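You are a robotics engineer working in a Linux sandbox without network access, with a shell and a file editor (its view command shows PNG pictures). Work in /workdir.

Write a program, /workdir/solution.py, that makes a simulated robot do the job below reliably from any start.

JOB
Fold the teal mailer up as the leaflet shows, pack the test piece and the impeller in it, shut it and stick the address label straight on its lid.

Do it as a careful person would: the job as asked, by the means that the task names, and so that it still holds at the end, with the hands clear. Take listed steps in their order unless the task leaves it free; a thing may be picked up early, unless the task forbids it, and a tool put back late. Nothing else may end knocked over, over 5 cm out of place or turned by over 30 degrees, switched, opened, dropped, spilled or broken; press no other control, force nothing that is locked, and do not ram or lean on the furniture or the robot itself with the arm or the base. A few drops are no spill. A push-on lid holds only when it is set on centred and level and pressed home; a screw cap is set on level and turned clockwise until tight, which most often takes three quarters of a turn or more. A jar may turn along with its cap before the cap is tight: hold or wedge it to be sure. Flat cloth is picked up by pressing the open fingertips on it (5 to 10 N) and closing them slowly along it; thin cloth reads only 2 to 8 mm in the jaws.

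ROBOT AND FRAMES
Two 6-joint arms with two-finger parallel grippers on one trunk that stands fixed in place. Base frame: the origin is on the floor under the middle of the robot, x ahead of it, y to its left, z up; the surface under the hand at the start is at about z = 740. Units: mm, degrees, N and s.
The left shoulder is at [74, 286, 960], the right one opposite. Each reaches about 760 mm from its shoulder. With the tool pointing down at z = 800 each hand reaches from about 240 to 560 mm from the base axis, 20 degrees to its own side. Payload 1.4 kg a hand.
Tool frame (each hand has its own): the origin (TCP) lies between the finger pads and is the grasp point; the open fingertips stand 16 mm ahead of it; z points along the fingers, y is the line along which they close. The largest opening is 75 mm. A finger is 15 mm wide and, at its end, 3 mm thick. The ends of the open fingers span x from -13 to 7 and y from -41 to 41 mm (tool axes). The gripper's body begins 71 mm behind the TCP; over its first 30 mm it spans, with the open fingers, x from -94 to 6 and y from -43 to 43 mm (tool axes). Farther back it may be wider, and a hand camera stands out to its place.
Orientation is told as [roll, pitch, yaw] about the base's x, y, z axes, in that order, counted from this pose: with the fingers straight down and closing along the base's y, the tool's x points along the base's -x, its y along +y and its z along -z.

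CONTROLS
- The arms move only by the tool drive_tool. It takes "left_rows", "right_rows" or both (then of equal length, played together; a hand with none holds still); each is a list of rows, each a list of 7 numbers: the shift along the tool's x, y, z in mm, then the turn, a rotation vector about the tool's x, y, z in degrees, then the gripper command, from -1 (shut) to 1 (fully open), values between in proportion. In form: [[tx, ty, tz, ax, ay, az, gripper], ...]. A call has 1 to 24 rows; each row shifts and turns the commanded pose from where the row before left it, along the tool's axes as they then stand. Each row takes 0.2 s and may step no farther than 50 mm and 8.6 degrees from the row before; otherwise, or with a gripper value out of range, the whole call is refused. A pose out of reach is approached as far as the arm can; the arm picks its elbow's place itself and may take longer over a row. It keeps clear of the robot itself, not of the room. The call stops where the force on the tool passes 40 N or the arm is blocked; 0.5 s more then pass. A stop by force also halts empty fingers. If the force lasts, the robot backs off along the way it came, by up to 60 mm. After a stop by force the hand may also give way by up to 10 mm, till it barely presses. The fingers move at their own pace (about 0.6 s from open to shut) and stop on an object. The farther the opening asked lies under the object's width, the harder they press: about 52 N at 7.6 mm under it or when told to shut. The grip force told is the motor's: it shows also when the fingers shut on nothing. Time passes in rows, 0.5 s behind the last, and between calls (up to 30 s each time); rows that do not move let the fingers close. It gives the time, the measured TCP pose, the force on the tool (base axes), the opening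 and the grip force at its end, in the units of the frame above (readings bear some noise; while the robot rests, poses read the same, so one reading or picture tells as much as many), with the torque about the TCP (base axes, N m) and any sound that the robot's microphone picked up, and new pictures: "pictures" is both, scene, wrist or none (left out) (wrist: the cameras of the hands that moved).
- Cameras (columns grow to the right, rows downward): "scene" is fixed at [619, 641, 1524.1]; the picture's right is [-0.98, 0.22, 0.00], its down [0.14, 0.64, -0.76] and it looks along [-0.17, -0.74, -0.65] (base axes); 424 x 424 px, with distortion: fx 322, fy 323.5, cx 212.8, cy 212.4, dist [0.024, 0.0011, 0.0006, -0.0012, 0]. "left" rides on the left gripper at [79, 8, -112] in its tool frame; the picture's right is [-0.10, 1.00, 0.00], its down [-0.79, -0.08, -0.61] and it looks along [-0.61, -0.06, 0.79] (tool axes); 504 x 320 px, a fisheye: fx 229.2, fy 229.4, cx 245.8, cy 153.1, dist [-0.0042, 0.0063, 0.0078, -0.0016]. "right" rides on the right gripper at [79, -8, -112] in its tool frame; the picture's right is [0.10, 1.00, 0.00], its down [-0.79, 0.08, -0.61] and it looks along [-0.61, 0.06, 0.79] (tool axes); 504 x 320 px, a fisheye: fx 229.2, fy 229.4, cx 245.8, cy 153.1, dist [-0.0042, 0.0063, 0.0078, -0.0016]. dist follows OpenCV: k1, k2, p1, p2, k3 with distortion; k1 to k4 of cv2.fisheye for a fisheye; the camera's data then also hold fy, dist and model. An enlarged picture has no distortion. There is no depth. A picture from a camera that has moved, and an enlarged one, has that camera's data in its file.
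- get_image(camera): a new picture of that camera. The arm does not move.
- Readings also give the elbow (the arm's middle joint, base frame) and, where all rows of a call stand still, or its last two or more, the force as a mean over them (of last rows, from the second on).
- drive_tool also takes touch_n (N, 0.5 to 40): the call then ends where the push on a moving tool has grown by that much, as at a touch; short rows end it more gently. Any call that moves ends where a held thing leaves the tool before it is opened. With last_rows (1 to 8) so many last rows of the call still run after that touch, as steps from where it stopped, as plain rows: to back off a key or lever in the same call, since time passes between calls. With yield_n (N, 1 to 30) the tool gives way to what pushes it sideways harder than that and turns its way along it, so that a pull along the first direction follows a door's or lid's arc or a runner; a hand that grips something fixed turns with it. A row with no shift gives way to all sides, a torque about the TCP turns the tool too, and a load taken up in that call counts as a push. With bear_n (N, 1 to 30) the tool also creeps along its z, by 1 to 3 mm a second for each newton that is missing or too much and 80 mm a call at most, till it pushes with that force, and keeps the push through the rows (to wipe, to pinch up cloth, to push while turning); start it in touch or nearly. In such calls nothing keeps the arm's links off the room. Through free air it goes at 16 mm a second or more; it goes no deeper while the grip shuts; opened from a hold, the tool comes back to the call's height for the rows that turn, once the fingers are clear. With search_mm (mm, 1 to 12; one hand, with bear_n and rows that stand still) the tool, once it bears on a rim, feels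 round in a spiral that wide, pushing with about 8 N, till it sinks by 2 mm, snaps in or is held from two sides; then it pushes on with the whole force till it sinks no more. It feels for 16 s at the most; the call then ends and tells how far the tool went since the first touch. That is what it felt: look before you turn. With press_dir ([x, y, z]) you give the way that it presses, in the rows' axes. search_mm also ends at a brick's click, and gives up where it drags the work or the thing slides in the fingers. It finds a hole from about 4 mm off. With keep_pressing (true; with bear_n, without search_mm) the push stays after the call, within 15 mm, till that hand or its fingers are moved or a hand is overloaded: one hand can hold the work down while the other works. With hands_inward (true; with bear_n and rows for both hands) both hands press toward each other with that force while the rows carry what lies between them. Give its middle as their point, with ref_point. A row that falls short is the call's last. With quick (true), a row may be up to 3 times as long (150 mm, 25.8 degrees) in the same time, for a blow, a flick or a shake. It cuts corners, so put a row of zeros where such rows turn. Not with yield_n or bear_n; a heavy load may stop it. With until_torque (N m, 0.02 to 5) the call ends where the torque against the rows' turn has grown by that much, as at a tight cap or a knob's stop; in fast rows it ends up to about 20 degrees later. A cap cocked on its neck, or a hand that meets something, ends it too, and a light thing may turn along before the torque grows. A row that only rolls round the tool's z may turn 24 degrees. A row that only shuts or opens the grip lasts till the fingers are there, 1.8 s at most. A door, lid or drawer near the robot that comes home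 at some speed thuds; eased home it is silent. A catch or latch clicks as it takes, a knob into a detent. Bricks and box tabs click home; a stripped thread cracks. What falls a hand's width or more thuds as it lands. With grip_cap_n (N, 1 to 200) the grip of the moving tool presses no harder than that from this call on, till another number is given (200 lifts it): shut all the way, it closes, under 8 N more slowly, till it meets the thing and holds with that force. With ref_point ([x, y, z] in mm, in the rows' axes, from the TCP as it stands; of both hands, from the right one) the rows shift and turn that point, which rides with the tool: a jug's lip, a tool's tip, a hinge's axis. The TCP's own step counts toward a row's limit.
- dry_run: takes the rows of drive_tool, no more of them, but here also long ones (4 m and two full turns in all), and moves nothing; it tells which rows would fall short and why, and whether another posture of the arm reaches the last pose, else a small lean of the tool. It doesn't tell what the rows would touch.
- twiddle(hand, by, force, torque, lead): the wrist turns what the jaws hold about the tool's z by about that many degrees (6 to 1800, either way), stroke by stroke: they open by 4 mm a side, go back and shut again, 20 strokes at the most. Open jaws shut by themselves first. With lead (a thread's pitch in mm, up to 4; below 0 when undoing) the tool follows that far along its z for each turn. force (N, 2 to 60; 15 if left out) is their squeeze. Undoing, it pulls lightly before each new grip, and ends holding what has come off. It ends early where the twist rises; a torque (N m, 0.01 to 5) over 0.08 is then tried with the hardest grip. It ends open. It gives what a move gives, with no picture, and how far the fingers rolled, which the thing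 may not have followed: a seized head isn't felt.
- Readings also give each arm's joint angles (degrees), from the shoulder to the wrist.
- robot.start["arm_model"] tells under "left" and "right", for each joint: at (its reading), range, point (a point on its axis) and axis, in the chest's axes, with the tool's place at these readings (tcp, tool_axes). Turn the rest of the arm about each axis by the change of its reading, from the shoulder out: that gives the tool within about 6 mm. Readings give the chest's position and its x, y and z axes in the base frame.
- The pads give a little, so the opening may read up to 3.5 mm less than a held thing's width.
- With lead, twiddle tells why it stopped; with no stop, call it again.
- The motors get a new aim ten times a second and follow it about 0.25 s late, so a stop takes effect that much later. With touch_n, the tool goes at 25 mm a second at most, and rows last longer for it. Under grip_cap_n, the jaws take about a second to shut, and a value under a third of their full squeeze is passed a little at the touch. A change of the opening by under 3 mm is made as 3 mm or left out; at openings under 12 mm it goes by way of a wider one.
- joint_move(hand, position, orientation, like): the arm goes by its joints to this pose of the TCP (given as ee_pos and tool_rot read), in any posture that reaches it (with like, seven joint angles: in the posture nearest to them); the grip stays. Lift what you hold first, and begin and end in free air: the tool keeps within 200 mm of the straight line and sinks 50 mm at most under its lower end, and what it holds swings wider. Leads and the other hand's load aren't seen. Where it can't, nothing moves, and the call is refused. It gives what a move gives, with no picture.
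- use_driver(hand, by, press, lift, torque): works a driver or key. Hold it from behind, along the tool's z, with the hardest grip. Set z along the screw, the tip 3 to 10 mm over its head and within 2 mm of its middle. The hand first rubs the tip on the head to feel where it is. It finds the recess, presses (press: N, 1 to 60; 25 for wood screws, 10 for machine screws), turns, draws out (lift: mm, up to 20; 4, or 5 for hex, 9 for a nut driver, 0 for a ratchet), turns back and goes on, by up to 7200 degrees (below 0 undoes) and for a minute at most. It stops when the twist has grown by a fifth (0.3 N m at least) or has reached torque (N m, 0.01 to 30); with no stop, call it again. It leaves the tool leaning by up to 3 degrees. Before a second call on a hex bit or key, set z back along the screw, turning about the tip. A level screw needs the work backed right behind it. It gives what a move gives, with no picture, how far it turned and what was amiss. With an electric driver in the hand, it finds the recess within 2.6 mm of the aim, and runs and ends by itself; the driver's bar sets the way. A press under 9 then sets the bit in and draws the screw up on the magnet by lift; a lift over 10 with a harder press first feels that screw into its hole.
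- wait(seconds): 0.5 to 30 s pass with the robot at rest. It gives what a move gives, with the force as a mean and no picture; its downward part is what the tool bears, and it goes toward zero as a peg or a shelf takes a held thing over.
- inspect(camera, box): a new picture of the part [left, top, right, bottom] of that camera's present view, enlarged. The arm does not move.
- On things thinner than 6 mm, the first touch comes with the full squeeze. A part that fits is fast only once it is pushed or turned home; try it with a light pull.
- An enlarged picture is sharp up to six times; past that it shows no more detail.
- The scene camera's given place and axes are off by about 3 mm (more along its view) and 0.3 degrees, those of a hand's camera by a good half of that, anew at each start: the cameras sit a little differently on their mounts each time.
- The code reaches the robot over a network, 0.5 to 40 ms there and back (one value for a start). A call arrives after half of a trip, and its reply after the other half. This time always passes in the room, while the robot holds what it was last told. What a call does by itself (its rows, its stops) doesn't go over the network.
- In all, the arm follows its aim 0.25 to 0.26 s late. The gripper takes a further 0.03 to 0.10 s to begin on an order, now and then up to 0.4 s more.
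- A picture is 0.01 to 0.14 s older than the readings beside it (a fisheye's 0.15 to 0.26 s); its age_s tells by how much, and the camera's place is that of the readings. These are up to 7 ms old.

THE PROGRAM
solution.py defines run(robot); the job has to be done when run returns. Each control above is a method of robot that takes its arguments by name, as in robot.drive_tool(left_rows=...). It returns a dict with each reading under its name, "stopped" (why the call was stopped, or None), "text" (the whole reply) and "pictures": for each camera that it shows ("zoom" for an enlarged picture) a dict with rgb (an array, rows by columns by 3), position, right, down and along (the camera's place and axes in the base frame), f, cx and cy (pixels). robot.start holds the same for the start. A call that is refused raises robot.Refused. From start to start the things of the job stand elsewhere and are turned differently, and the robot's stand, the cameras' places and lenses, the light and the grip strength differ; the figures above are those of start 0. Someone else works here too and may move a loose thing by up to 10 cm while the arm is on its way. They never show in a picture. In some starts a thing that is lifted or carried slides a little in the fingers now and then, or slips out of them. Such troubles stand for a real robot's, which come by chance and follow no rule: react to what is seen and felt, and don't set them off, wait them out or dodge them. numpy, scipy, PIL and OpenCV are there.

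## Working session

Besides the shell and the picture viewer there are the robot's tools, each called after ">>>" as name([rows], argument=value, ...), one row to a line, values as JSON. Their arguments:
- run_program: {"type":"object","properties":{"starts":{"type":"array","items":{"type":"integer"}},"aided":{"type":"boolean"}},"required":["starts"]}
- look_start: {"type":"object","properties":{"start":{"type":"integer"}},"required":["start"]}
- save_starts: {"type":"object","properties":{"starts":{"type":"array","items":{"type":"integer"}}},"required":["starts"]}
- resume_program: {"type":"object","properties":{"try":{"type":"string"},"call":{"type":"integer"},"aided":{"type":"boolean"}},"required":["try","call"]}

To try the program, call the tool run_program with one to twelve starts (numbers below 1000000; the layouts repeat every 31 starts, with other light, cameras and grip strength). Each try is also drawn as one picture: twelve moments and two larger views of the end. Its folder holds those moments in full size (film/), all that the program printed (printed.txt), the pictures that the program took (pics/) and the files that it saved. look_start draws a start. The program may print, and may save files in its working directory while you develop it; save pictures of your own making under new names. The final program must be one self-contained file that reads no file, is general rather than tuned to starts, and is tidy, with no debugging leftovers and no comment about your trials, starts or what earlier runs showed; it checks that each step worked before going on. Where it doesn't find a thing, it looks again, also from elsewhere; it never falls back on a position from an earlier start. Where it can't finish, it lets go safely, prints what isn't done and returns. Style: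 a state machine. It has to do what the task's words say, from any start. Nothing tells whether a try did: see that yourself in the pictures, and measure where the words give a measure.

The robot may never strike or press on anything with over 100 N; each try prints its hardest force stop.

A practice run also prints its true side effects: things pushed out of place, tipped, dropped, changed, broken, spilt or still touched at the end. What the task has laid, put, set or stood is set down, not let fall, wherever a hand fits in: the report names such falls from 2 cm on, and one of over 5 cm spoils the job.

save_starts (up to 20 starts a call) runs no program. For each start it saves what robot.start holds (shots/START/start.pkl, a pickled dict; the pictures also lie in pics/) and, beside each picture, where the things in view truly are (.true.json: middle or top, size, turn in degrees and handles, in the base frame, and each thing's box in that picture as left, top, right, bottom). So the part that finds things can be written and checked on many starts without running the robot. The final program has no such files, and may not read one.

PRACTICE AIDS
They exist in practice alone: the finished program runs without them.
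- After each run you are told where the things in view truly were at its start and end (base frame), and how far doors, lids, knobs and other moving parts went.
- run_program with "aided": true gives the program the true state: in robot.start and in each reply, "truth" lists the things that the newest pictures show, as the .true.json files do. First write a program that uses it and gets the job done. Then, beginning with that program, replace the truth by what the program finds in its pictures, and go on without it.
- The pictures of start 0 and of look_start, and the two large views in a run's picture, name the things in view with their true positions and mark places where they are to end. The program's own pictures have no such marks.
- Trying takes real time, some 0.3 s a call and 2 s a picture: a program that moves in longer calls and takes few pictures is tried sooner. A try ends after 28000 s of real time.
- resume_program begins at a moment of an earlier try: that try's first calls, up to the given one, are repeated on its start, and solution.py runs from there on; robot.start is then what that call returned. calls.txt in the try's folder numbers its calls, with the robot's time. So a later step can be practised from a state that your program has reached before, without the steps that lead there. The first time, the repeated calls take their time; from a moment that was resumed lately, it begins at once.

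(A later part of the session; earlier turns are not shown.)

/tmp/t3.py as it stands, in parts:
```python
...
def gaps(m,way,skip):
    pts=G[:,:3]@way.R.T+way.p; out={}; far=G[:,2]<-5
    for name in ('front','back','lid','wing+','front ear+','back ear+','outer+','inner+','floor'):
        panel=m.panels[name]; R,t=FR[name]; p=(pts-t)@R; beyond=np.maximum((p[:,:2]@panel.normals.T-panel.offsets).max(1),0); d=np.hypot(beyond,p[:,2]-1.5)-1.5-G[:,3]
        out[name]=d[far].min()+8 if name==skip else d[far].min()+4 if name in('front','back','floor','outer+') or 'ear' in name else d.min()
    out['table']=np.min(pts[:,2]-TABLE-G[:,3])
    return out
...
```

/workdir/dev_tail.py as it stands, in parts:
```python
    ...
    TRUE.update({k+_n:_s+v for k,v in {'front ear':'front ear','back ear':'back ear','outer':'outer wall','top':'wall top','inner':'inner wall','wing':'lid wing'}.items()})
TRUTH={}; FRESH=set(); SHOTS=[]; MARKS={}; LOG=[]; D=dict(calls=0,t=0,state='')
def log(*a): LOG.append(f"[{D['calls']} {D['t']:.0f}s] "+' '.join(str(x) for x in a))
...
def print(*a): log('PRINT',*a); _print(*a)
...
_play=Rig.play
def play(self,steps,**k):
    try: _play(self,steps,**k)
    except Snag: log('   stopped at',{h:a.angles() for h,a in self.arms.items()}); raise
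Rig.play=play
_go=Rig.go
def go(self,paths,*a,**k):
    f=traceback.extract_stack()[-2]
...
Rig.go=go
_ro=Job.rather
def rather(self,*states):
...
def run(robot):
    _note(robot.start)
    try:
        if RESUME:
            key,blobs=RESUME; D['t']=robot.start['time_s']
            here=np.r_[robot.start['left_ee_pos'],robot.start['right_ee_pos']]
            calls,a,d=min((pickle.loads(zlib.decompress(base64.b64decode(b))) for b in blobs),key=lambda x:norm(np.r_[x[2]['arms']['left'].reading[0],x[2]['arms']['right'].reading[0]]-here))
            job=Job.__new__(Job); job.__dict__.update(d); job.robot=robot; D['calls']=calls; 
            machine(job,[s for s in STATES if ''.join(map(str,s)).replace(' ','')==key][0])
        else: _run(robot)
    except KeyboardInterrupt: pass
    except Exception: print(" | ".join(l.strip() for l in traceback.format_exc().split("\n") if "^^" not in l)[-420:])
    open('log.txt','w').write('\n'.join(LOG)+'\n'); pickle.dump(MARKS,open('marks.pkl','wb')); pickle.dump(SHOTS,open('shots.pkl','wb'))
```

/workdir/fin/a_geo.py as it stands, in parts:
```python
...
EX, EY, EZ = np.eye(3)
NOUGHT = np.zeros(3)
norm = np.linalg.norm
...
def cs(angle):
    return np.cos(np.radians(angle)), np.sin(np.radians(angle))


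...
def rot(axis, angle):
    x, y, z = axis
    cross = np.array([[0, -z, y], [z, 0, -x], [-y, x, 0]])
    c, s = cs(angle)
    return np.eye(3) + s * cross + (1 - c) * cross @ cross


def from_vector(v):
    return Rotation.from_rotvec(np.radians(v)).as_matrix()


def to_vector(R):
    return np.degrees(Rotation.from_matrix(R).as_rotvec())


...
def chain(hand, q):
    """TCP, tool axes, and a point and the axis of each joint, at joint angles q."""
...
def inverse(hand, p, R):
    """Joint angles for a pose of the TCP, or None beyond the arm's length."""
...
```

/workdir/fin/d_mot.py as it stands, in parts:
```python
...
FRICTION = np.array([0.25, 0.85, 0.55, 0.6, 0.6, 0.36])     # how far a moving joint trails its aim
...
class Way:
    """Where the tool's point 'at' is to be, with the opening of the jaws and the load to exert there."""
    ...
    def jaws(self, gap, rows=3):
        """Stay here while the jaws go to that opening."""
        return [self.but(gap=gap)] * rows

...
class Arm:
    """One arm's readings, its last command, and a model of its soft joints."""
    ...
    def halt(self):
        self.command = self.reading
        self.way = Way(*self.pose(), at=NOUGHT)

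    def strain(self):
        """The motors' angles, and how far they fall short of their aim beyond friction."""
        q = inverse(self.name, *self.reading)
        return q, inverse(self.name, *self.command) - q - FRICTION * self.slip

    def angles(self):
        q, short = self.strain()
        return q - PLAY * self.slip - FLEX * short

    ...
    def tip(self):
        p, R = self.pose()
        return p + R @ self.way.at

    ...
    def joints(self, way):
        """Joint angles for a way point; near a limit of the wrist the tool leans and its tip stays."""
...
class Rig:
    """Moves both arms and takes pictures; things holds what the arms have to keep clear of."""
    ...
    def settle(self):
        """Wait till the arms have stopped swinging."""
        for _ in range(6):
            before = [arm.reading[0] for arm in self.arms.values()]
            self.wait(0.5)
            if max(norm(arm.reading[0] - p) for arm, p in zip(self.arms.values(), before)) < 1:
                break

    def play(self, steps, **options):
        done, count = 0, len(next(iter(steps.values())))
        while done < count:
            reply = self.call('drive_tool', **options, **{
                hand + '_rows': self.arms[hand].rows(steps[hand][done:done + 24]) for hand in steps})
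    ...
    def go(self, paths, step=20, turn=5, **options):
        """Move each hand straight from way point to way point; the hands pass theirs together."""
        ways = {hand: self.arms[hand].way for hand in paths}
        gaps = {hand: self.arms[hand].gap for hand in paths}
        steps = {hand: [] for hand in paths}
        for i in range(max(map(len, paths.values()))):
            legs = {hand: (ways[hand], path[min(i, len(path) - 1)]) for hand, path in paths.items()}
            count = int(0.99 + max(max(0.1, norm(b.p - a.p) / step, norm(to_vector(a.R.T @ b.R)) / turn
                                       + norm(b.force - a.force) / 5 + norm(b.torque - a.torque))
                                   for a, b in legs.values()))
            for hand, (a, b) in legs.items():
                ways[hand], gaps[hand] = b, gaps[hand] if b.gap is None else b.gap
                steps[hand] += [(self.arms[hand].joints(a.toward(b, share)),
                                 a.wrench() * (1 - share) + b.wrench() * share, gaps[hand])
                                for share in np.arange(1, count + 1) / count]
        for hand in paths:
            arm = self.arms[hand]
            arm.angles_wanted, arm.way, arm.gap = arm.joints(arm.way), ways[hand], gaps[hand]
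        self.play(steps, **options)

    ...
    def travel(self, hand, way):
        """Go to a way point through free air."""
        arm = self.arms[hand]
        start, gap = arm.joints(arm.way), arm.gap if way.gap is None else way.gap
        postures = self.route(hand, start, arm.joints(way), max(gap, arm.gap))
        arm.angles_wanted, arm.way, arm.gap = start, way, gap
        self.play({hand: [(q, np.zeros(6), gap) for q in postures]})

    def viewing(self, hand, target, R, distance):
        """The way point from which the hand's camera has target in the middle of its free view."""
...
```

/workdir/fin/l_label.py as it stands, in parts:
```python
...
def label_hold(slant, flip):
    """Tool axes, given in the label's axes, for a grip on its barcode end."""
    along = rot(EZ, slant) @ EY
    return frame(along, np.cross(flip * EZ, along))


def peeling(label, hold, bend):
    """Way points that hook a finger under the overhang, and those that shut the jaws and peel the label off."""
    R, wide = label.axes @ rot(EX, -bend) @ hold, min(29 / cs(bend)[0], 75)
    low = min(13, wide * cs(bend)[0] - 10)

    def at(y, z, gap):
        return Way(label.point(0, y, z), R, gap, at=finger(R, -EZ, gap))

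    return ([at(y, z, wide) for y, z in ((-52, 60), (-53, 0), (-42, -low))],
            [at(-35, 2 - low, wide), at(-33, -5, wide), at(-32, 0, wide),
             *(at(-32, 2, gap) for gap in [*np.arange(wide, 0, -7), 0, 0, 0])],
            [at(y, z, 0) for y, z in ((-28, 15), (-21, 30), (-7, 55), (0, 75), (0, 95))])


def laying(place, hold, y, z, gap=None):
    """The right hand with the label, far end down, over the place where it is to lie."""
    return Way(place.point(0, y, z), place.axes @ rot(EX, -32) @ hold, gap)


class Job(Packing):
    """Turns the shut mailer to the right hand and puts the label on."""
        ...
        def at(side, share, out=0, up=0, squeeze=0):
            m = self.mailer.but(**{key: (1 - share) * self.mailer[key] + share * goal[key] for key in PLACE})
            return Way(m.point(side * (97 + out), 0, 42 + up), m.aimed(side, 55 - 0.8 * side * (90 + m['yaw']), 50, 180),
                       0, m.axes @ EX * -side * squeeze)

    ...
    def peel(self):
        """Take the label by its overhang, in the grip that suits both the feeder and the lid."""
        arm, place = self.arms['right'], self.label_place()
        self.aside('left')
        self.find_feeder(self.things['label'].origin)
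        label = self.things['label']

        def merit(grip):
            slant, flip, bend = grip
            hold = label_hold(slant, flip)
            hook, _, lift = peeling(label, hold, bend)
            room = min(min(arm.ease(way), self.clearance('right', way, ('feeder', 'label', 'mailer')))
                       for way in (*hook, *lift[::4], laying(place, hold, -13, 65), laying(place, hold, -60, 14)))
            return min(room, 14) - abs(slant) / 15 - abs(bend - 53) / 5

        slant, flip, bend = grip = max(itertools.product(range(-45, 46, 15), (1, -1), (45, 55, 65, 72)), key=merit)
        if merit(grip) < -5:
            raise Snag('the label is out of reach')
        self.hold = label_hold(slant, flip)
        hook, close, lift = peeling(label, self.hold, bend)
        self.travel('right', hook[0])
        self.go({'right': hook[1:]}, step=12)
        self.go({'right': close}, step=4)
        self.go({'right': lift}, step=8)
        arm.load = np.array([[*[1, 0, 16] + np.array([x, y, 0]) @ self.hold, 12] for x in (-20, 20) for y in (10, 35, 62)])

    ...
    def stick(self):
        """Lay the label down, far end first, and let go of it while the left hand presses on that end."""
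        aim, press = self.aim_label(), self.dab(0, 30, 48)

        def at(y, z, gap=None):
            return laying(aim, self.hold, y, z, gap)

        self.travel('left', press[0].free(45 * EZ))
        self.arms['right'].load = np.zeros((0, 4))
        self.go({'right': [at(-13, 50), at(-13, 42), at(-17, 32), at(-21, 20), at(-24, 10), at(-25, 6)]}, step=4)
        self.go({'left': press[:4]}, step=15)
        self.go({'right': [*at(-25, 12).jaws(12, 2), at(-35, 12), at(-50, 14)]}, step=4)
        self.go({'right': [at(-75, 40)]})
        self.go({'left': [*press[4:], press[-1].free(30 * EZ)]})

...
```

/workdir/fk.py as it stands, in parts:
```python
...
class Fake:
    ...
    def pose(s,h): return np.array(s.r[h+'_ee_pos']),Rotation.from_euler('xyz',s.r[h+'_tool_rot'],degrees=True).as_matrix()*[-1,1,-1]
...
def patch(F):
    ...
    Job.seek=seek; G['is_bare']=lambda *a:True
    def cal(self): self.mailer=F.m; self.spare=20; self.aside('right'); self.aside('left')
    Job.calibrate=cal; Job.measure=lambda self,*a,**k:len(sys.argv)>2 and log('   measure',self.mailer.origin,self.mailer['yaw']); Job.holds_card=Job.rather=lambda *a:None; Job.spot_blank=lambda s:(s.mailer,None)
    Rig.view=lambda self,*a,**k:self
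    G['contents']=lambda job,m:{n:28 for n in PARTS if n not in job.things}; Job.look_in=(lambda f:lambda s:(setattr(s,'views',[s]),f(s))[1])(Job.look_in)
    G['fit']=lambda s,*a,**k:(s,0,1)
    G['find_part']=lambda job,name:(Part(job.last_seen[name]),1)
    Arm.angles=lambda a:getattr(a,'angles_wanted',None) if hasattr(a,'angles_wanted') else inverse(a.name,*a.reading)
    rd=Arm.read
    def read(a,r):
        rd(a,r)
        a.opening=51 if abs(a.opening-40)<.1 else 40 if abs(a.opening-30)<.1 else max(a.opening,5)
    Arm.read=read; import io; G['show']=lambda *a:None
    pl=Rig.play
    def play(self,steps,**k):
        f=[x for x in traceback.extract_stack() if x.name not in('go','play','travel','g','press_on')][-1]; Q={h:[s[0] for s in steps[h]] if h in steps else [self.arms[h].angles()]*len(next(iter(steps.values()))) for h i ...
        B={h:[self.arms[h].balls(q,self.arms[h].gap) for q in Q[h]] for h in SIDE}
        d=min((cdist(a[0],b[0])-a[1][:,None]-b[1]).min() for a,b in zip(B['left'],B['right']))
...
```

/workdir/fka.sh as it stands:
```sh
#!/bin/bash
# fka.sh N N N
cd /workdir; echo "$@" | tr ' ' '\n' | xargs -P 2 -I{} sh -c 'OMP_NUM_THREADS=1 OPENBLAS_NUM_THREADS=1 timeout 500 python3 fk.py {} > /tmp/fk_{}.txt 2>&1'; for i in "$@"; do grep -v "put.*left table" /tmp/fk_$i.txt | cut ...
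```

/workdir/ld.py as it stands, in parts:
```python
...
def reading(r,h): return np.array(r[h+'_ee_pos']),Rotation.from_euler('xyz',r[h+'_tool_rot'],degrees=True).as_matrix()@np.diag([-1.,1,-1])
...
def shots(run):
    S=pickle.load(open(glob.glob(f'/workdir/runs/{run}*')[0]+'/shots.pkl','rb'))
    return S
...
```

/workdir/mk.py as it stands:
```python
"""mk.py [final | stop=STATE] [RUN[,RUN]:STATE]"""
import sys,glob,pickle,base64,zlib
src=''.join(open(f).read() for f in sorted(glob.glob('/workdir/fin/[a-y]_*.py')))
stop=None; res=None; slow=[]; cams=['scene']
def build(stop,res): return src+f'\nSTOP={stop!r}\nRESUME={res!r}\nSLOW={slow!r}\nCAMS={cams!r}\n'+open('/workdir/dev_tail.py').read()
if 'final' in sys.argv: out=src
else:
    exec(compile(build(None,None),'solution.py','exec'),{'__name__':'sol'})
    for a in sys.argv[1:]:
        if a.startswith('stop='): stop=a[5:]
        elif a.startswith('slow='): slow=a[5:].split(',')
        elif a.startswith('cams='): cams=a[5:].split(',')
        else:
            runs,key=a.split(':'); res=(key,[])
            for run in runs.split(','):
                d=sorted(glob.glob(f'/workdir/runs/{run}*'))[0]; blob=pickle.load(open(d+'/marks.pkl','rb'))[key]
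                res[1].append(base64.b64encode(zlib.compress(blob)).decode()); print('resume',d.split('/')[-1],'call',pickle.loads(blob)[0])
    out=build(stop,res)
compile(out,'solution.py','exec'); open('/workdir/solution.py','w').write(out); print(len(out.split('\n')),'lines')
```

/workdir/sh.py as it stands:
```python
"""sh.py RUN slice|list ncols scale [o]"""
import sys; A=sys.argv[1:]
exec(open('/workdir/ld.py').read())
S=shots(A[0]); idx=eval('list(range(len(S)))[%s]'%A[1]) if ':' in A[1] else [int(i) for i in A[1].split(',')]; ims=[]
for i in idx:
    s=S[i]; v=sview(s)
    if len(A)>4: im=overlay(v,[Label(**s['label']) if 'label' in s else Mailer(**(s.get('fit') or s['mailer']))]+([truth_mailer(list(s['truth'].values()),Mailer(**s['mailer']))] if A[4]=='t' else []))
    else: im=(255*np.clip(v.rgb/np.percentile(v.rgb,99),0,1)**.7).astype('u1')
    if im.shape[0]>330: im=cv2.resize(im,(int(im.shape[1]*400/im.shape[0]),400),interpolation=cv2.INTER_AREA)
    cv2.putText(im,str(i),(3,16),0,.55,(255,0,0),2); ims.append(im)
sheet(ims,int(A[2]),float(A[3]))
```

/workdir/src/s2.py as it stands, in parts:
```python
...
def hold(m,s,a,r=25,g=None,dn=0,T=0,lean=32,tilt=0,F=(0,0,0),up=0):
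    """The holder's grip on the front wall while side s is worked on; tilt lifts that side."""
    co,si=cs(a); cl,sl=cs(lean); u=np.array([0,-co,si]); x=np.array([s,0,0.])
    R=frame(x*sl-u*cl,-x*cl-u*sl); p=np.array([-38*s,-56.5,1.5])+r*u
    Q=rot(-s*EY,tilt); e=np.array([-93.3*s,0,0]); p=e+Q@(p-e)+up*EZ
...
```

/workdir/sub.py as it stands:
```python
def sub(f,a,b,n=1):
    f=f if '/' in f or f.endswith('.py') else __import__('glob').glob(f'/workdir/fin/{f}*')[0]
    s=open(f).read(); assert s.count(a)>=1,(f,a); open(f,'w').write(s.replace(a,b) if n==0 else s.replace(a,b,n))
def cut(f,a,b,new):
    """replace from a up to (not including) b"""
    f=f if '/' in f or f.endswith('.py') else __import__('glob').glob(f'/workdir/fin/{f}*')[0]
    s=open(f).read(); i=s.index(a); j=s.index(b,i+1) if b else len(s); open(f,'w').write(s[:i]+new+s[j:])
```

View /workdir/pics/m.png

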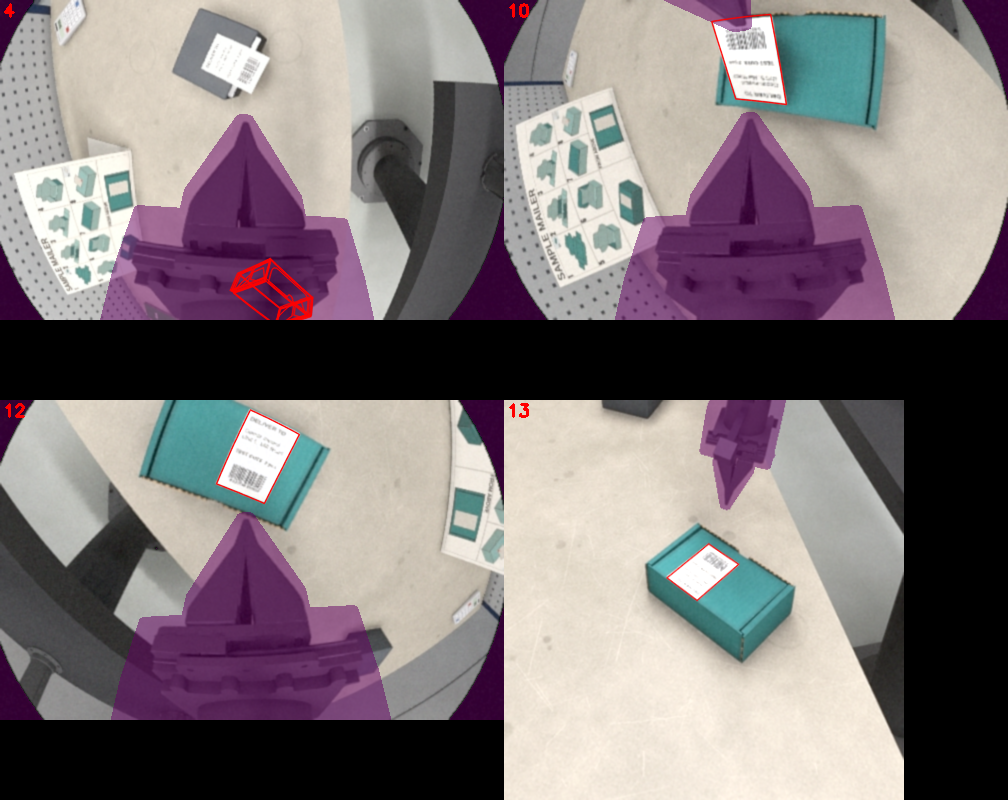

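View /workdir/runs/081_start0/film.png

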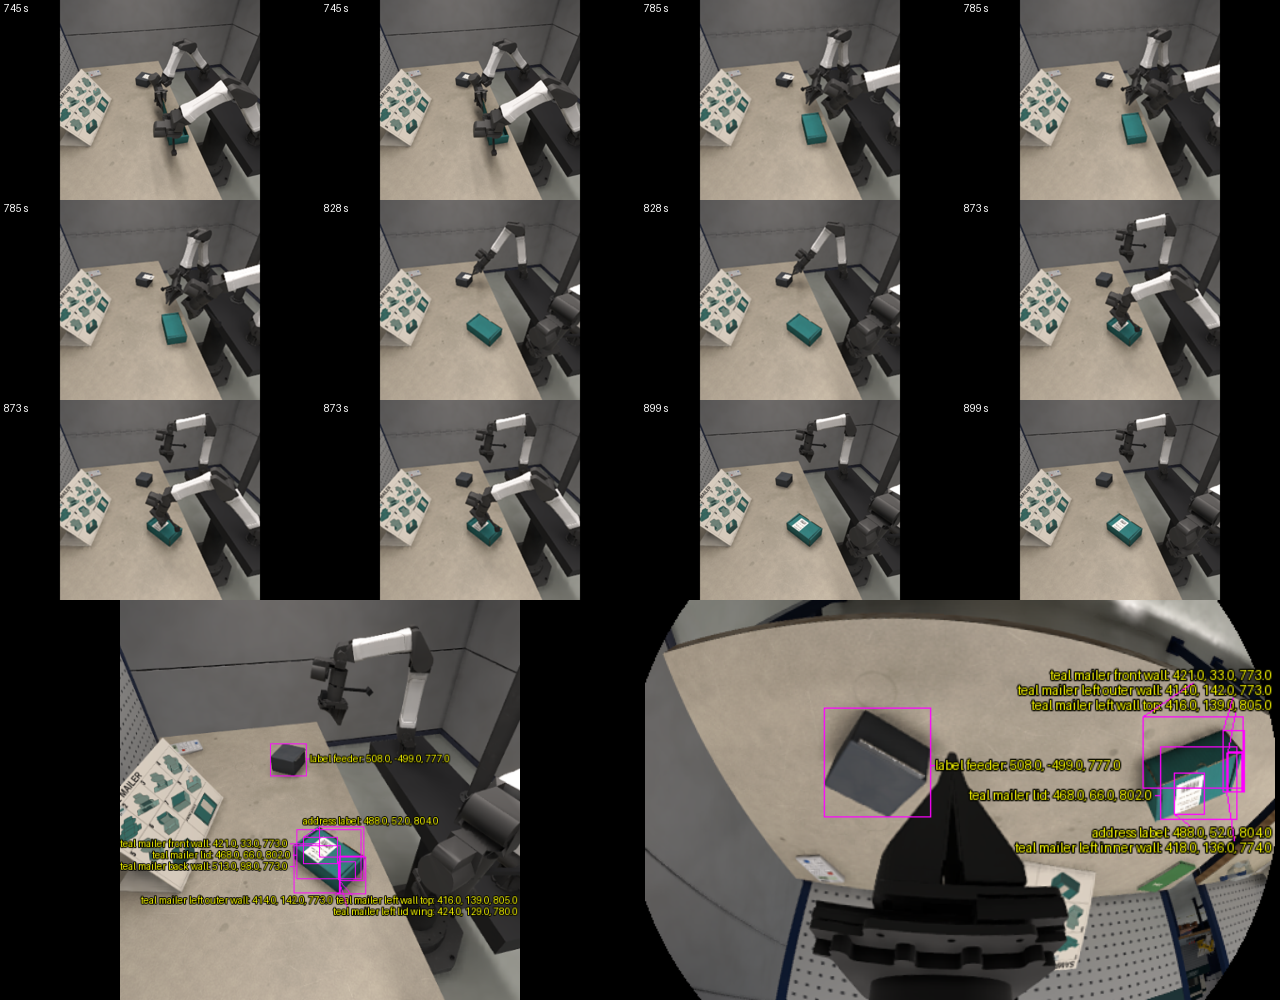

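```bash
cd /workdir; python3 - <<'E'
exec(open('sub.py').read())
sub('dev_tail.py',"""    try: _play(self,steps,**k)
""","""    try:
        _play(self,steps,**k)
        for h in steps: a=self.arms[h]; JOINTS.append((D['state'],D['calls'],h,a.angles_wanted,a.angles()-a.angles_wanted,a.slip,steps[h][-1][1],a.tip()-a.way.tip,traceback.extract_stack()[-2].name))
""")
sub('dev_tail.py',"TRUTH={};","JOINTS=[]; TRUTH={};")
sub('dev_tail.py',"pickle.dump(MARKS,","pickle.dump(JOINTS,open('joints.pkl','wb')); pickle.dump(MARKS,")
sub('l_',"        self.hold = label_hold(slant, flip)\n","        self.hold = label_hold(slant, flip)\n        log('grip', grip)\n")
E
python3 mk.py 081:peel slow=peel cams=right stop=stick
```

```text
resume 081_start0 call 394
2063 lines
```

>>> resume_program(try="081_start0", call=394, aided=true)

```text
start 0: the program ran to its end; ended at 849 s after 51 calls; force stops 0; side effects: sp label is still touched; picture: runs/082_start0/film.png
truly, at the start (base frame, mm): teal mailer middle [487.0, -158.0, 741.0], turned 99.0 degrees; test piece middle [434.0, 111.0, 749.0], turned 162.0 degrees; teal mailer inside top [483.0, -158.0, 743.0], turned 99.0 degrees; impeller middle [428.0, 209.0, 749.0], turned -119.0 degrees; address label middle [477.0, -477.0, 815.0], turned -125.0 degrees; teal mailer lid middle [315.0, -185.0, 741.0], turned to -0.0 degrees (shut 90.0, open 0.0); teal mailer back wall middle [400.0, -172.0, 741.0], turned to -0.0 degrees (shut 90.0, open 0.0); teal mailer left lid wing middle [331.0, -289.0, 741.0], turned to 0.0 degrees (shut 90.0, open 0.0); teal mailer tuck flap middle [233.0, -198.0, 741.0], turned to -0.0 degrees (shut 90.0, open 0.0); teal mailer left back ear middle [420.0, -285.0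, 741.0], turned to 0.0 degrees (shut 90.0, open 0.0); teal mailer right lid wing middle [298.0, -81.0, 741.0], turned to 0.0 degrees (shut 90.0, open 0.0); teal mailer right back ear middle [384.0, -58.0, 741.0], turned to 0.0 degrees (shut 90.0, open 0.0); teal mailer left outer wall middle [507.0, -281.0, 741.0], turned to -0.0 degrees (shut 90.0, open 0.0); teal mailer right inner wall middle [457.0, 34.0, 741.0], turned to 0.0 degrees (shut 90.0, open 0.0); teal mailer right wall top middle [462.0, 0.0, 741.0], turned to 0.0 degrees (shut 90.0, open 0.0); teal mailer right outer wall middle [468.0, -34.0, 741.0], turned to -0.0 degrees (shut 90.0, open 0.0)
truly, at the end (base frame, mm): teal mailer middle [468.0, 66.0, 741.0], turned -55.0 degrees; impeller middle [437.0, 84.0, 752.0], turned -84.0 degrees; address label middle [483.0, -486.0, 876.0], turned -125.0 degrees; label feeder middle [508.0, -499.0, 777.0], turned -125.0 degrees; teal mailer left wall top middle [416.0, 140.0, 805.0], turned to 83.9 degrees (shut 90.0, open 0.0); teal mailer left outer wall middle [414.0, 142.0, 773.0], turned to 89.6 degrees (shut 90.0, open 0.0); teal mailer left inner wall middle [418.0, 137.0, 774.0], turned to 95.4 degrees (shut 90.0, open 0.0); teal mailer left lid wing middle [425.0, 129.0, 780.0], turned to 102.7 degrees (shut 90.0, open 0.0); teal mailer lid middle [469.0, 66.0, 802.0], turned to 91.5 degrees (shut 90.0, open 0.0); teal mailer back wall middle [514.0, 99.0, 773.0], turned to 90.9 degrees (shut 90.0, open 0.0); teal mailer tuck flap middle [425.0, 35.0, 772.0], turned to 88.1 degrees (shut 90.0, open 0.0); teal mailer front wall middle [422.0, 33.0, 773.0], turned to 89.4 degrees (shut 90.0, open 0.0)
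truly, parts that move: teal mailer lid turns from 90 (shut) to 0 (open) degrees: -0 at the start, -0 to 91.5 on the way, 91.5 at the end; teal mailer back wall turns from 90 (shut) to 0 (open) degrees: -0 at the start, -0 to 91.2 on the way, 90.9 at the end; teal mailer left lid wing turns from 90 (shut) to 0 (open) degrees: 0 at the start, 0 to 102.8 on the way, 102.7 at the end; teal mailer tuck flap turns from 90 (shut) to 0 (open) degrees: -0 at the start, -0 to 115.2 on the way, 88.1 at the end; teal mailer left back ear turns from 90 (shut) to 0 (open) degrees: 0 at the start, 0 to 0 on the way, 0 at the end; teal mailer right lid wing turns from 90 (shut) to 0 (open) degrees: 0 at the start, 0 to 107.5 on the way, 103.2 at the end; teal mailer right back ear turns from 90 (shut) to 0 (open) degrees: 0 at the start, 0 to 0 on the way, 0 at the end; teal mailer left outer wall turns from 90 (shut) to 0 (open) degrees: -0 at the start, -0 to 89.9 on the way, 89.6 at the end
```

```bash
cd /workdir; grep grip runs/082*/log.txt; python3 - <<'E'
exec(open('/workdir/ld.py').read())
J=pickle.load(open(glob.glob('/workdir/runs/082*')[0]+'/joints.pkl','rb')); S=shots('082'); L=rot(EZ,-124)
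np.set_printoptions(precision=2)
for j in J[1:]: print(j[1],j[2][0],j[3].round(),j[4],j[5].round(1),(j[7]@L).round(1))
E
python3 sh.py 082 4,7,10,13,16,19 3 0.8
```

```text
[401 812s] grip (0, 1, 55)
396 r [ -1.  11.  90.  66. 113. -77.] [ 0.5  -0.35  0.44  0.43  0.25  1.5 ] [-1. -1.  1.  1.  1. -1.] [-0.4 -5.4 -0.4]
399 r [-11.  45.  55.  79.  98. -59.] [ 0.09 -0.56  1.33 -0.05  0.01  0.82] [-1.  1. -1.  1. -1.  1.] [ 0.4 -4.7 -1.1]
403 r [-26.   7. 126.  14.  96.  98.] [ 0.23 -0.64  0.76  0.31  0.37  0.65] [-1. -1.  1. -1. -1.  1.] [-0.  -4.4 -1. ]
404 r [-26.  16. 132.  -1.  96.  98.] [ 0.22 -0.57  1.17 -0.05  0.33  1.06] [-0.9  1.   1.  -1.  -1.   1. ] [-0.  -5.8 -2.1]
406 r [-26.  20. 130.  -3.  96.  98.] [-0.09 -0.71  1.35 -0.16 -0.03  0.73] [-1.   1.  -1.  -1.  -1.  -0.3] [ 1.1 -6.4 -1.6]
408 r [-26.  21. 128.  -2.  96.  98.] [-0.18 -0.5   1.31 -0.41 -0.16  0.73] [-1.  1. -1.  1. -1. -1.] [ 1.2 -5.6 -2.2]
410 r [-26.  20. 127.  -1.  96.  98.] [-0.   -0.48  1.41 -0.31 -0.11  0.64] [-1. -1. -1.  1. -1. -1.] [ 0.3 -7.  -3.3]
412 r [-26.  19. 127.   0.  96.  98.] [ 0.05 -0.56  1.46 -0.28 -0.08  0.69] [-1. -1. -1.  1. -1. -1.] [-0.  -7.2 -3.2]
414 r [-26.  19. 127.   1.  96.  98.] [-0.02 -0.71  1.39 -0.16 -0.05  0.71] [-1. -1. -1.  1. -1. -1.] [ 0.6 -6.7 -2. ]
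416 r [-26.  19. 127.   0.  96.  98.] [-0.04 -0.91  1.12 -0.08 -0.18  0.57] [-0.6 -1.   1.  -1.  -0.8 -0.7] [ 0.2 -4.7  0.7]
418 r [-26.  19. 128.  -1.  96.  98.] [-0.09 -0.88  1.68 -0.67 -0.24  0.48] [-0.2 -1.   1.  -1.  -0.6 -0.4] [ 0.6 -6.5 -1.3]
420 r [-26.  19. 129.  -1.  96.  98.] [-0.09 -0.89  1.48 -0.35 -0.24  0.53] [ 0.2 -1.   1.  -1.  -0.4 -0. ] [ 0.6 -6.3 -0.8]
422 r [-26.  18. 130.  -2.  96.  98.] [-0.09 -0.84  1.28 -0.29 -0.08  0.36] [ 0.6 -1.   1.  -1.  -0.1  0.3] [ 1.1 -5.3 -0.4]
424 r [-26.  18. 131.  -3.  96.  98.] [ 0.36 -0.72  1.25 -0.25  0.04  0.98] [ 1.  -1.   1.  -1.   0.1  0.6] [-1.8 -5.7 -0.9]
426 r [-26.  18. 132.  -3.  96.  98.] [ 0.43 -0.8   1.3  -0.2   0.07  1.04] [ 1.  -1.   1.  -1.   0.3  1. ] [-2.1 -6.1 -0.7]
428 r [-26.  18. 133.  -4.  96.  98.] [ 0.33 -2.11  1.3  -1.76  0.31  1.15] [ 1.  -1.   1.  -1.   0.6  1. ] [-1.8  3.  12.7]
430 r [-26.  18. 133.  -4.  96.  98.] [ 0.39 -2.07  1.21 -1.71  0.42  1.14] [ 1.  -1.   1.  -1.   0.6  1. ] [-1.9  3.3 12.7]
432 r [-26.  18. 133.  -4.  96.  98.] [ 0.39 -2.07  1.21 -1.71  0.42  1.14] [ 1.  -1.   1.  -1.   0.6  1. ] [-1.9  3.3 12.7]
434 r [-26.  18. 133.  -4.  96.  98.] [ 0.38 -2.08  1.24 -1.72  0.42  1.13] [ 1.  -1.   1.  -1.   0.6  1. ] [-1.8  3.2 12.7]
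436 r [-26.  16. 131.  -1.  96.  98.] [ 0.43 -0.73  1.12 -0.64  0.43  1.21] [ 0.4 -1.  -1.   1.   0.3  0.5] [-1.3 -3.   0.7]
438 r [-26.  15. 128.   3.  96.  98.] [ 0.51 -0.99  1.25  0.16  0.6   1.31] [-0.6 -1.  -1.   1.  -0.2 -0.3] [-1.  -6.1 -0.5]
440 r [-26.  14. 122.  10.  96.  98.] [ 0.14 -1.09  1.46 -0.02  0.22  0.85] [-1. -1. -1.  1. -1. -1.] [ 0.5 -6.5 -0.8]
442 r [-26.  14. 118.  15.  96.  98.] [ 0.17 -0.94  1.54 -0.23  0.38  0.9 ] [-1. -1. -1.  1. -1. -1.] [ 0.7 -6.2 -2.1]
444 r [-26.  12. 115.  20.  96.  98.] [ 0.05 -0.87  1.6  -0.26  0.36  0.91] [-1. -1. -1.  1. -1. -1.] [ 1.6 -6.1 -3.2]
```

View /workdir/pics/m.png

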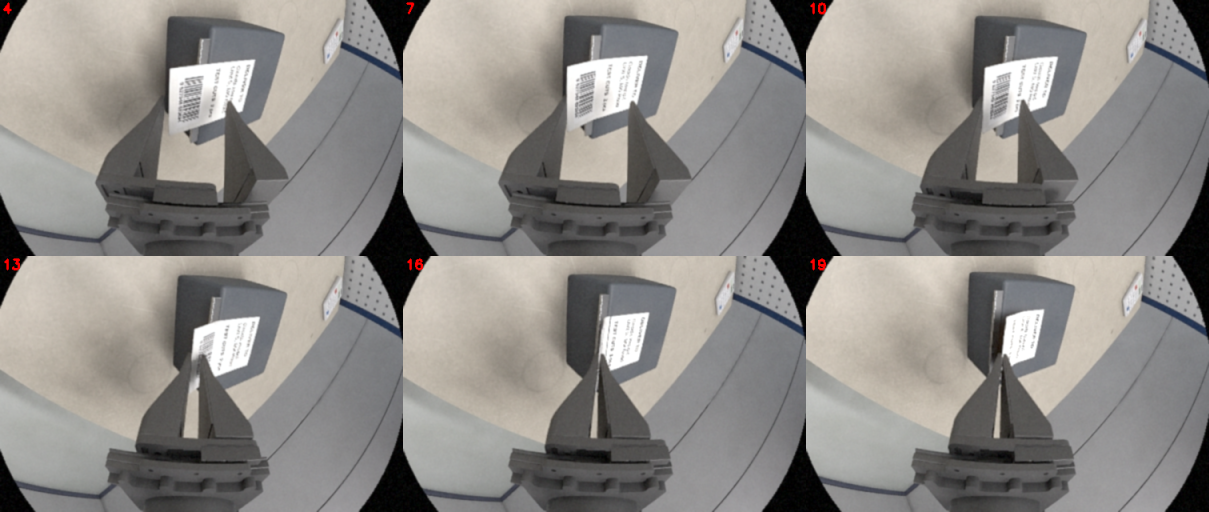

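```bash
cd /workdir; python3 - <<'E'
exec(open('sub.py').read())
cut('l_',"    return ([at(y, z, wide)","def laying","""    y, z = -19.5 - 9 * cs(bend)[0], 9 * cs(bend)[1]
    return ([at(-52, 60, wide), at(-53, 0, wide), at(-42, -low, wide)],
            [at(-35, 2 - low, wide), at(-32, -4, wide), at(-29, 3, wide),
             *(at(y, z, gap) for gap in [*np.linspace(wide, 13, 7), 0, 0, 0])],
            [at(-19, 18, 0), at(-12, 32, 0), at(0, 55, 0), at(3, 75, 0), at(3, 95, 0)])


""")
sub('l_',"[at(-13, 50), at(-13, 42), at(-17, 32), at(-21, 20), at(-24, 10), at(-25, 6)]","[at(-13, 50), at(-14, 44), at(-20, 32), at(-26, 20), at(-28.5, 10), at(-29, 6)]")
sub('l_',"at(-25, 12).jaws(12, 2), at(-35, 12), at(-50, 14)","at(-29, 12).jaws(12, 2), at(-39, 12), at(-54, 14)")
sub('l_',"        log('grip', grip)\n","")
sub('dev_tail.py',"_ro=Job.rather","""_pe=peeling
def peeling(label,hold,bend):
    if traceback.extract_stack()[-2].name=='peel': log('   grip',hold[:,1:].T,bend)
    return _pe(label,hold,bend)
_ro=Job.rather""")
sub('d_',"""    def strain(self):""",'''    def take_stock(self):
        """A free arm at rest shows where its command really stands."""
        p, R = self.command
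        shown = chain(self.name, inverse(self.name, *self.reading) + FRICTION * self.slip)
        self.command = p + 0.35 * (shown[0] - p), R @ from_vector(0.35 * to_vector(R.T @ shown[1]))

    def strain(self):''')
sub('d_',"""        self.way = Way(*self.pose(), at=NOUGHT)

""","""        self.way, self.travelled = Way(*self.pose(), at=NOUGHT), False

""")
sub('d_',"""            if max(norm(arm.reading[0] - p) for arm, p in zip(self.arms.values(), before)) < 1:
                break
""","""            if max(norm(arm.reading[0] - p) for arm, p in zip(self.arms.values(), before)) < 1:
                break
        for arm in self.arms.values():
            if arm.travelled:
                arm.take_stock()
            arm.travelled = False
""")
sub('d_',"            arm.angles_wanted, arm.way, arm.gap = arm.joints(arm.way), ways[hand], gaps[hand]\n","            arm.angles_wanted, arm.way, arm.gap, arm.travelled = arm.joints(arm.way), ways[hand], gaps[hand], False\n")
sub('d_',"        self.play({hand: [(q, np.zeros(6), gap) for q in postures]})\n","        self.play({hand: [(q, np.zeros(6), gap) for q in postures]})\n        arm.travelled = True\n")
sub('dev_tail.py',"_go=Rig.go\n","""_ts=Arm.take_stock
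def take_stock(a):
    JOINTS.append((D['state'],D['calls'],a.name,a.angles_wanted,a.strain()[1],a.slip,np.zeros(6),a.tip()-a.way.tip,'stock')); _ts(a)
Arm.take_stock=take_stock
_go=Rig.go
""")
sub('fk.py',"    rd=Arm.read\n","    rd=Arm.read; Arm.take_stock=lambda a:None\n")
E
python3 mk.py; L=16 ./fka.sh 4 9
```

```text
2082 lines
--- 4 robot 537 cpu 38 calls 200
[176 461s]    grip [[ 0.   0.  -1. ]
 [ 0.7  0.7  0. ]] 72
[177 466s]   ! peel 1850 right feeder 2
[178 468s]   ! peel 1851 right feeder -13
[180 474s]   ! peel 1852 right feeder 3
[184 485s]   ! stick 1889 arms 7
--- 9 robot 564 cpu 41 calls 207
[182 489s]    grip [[ 0.   0.   1. ]
 [-0.7  0.7  0. ]] 55
[185 498s]   ! peel 1851 right feeder -8
[186 502s]   ! peel 1852 right feeder 1
[191 515s]   ! stick 1889 arms 7
```

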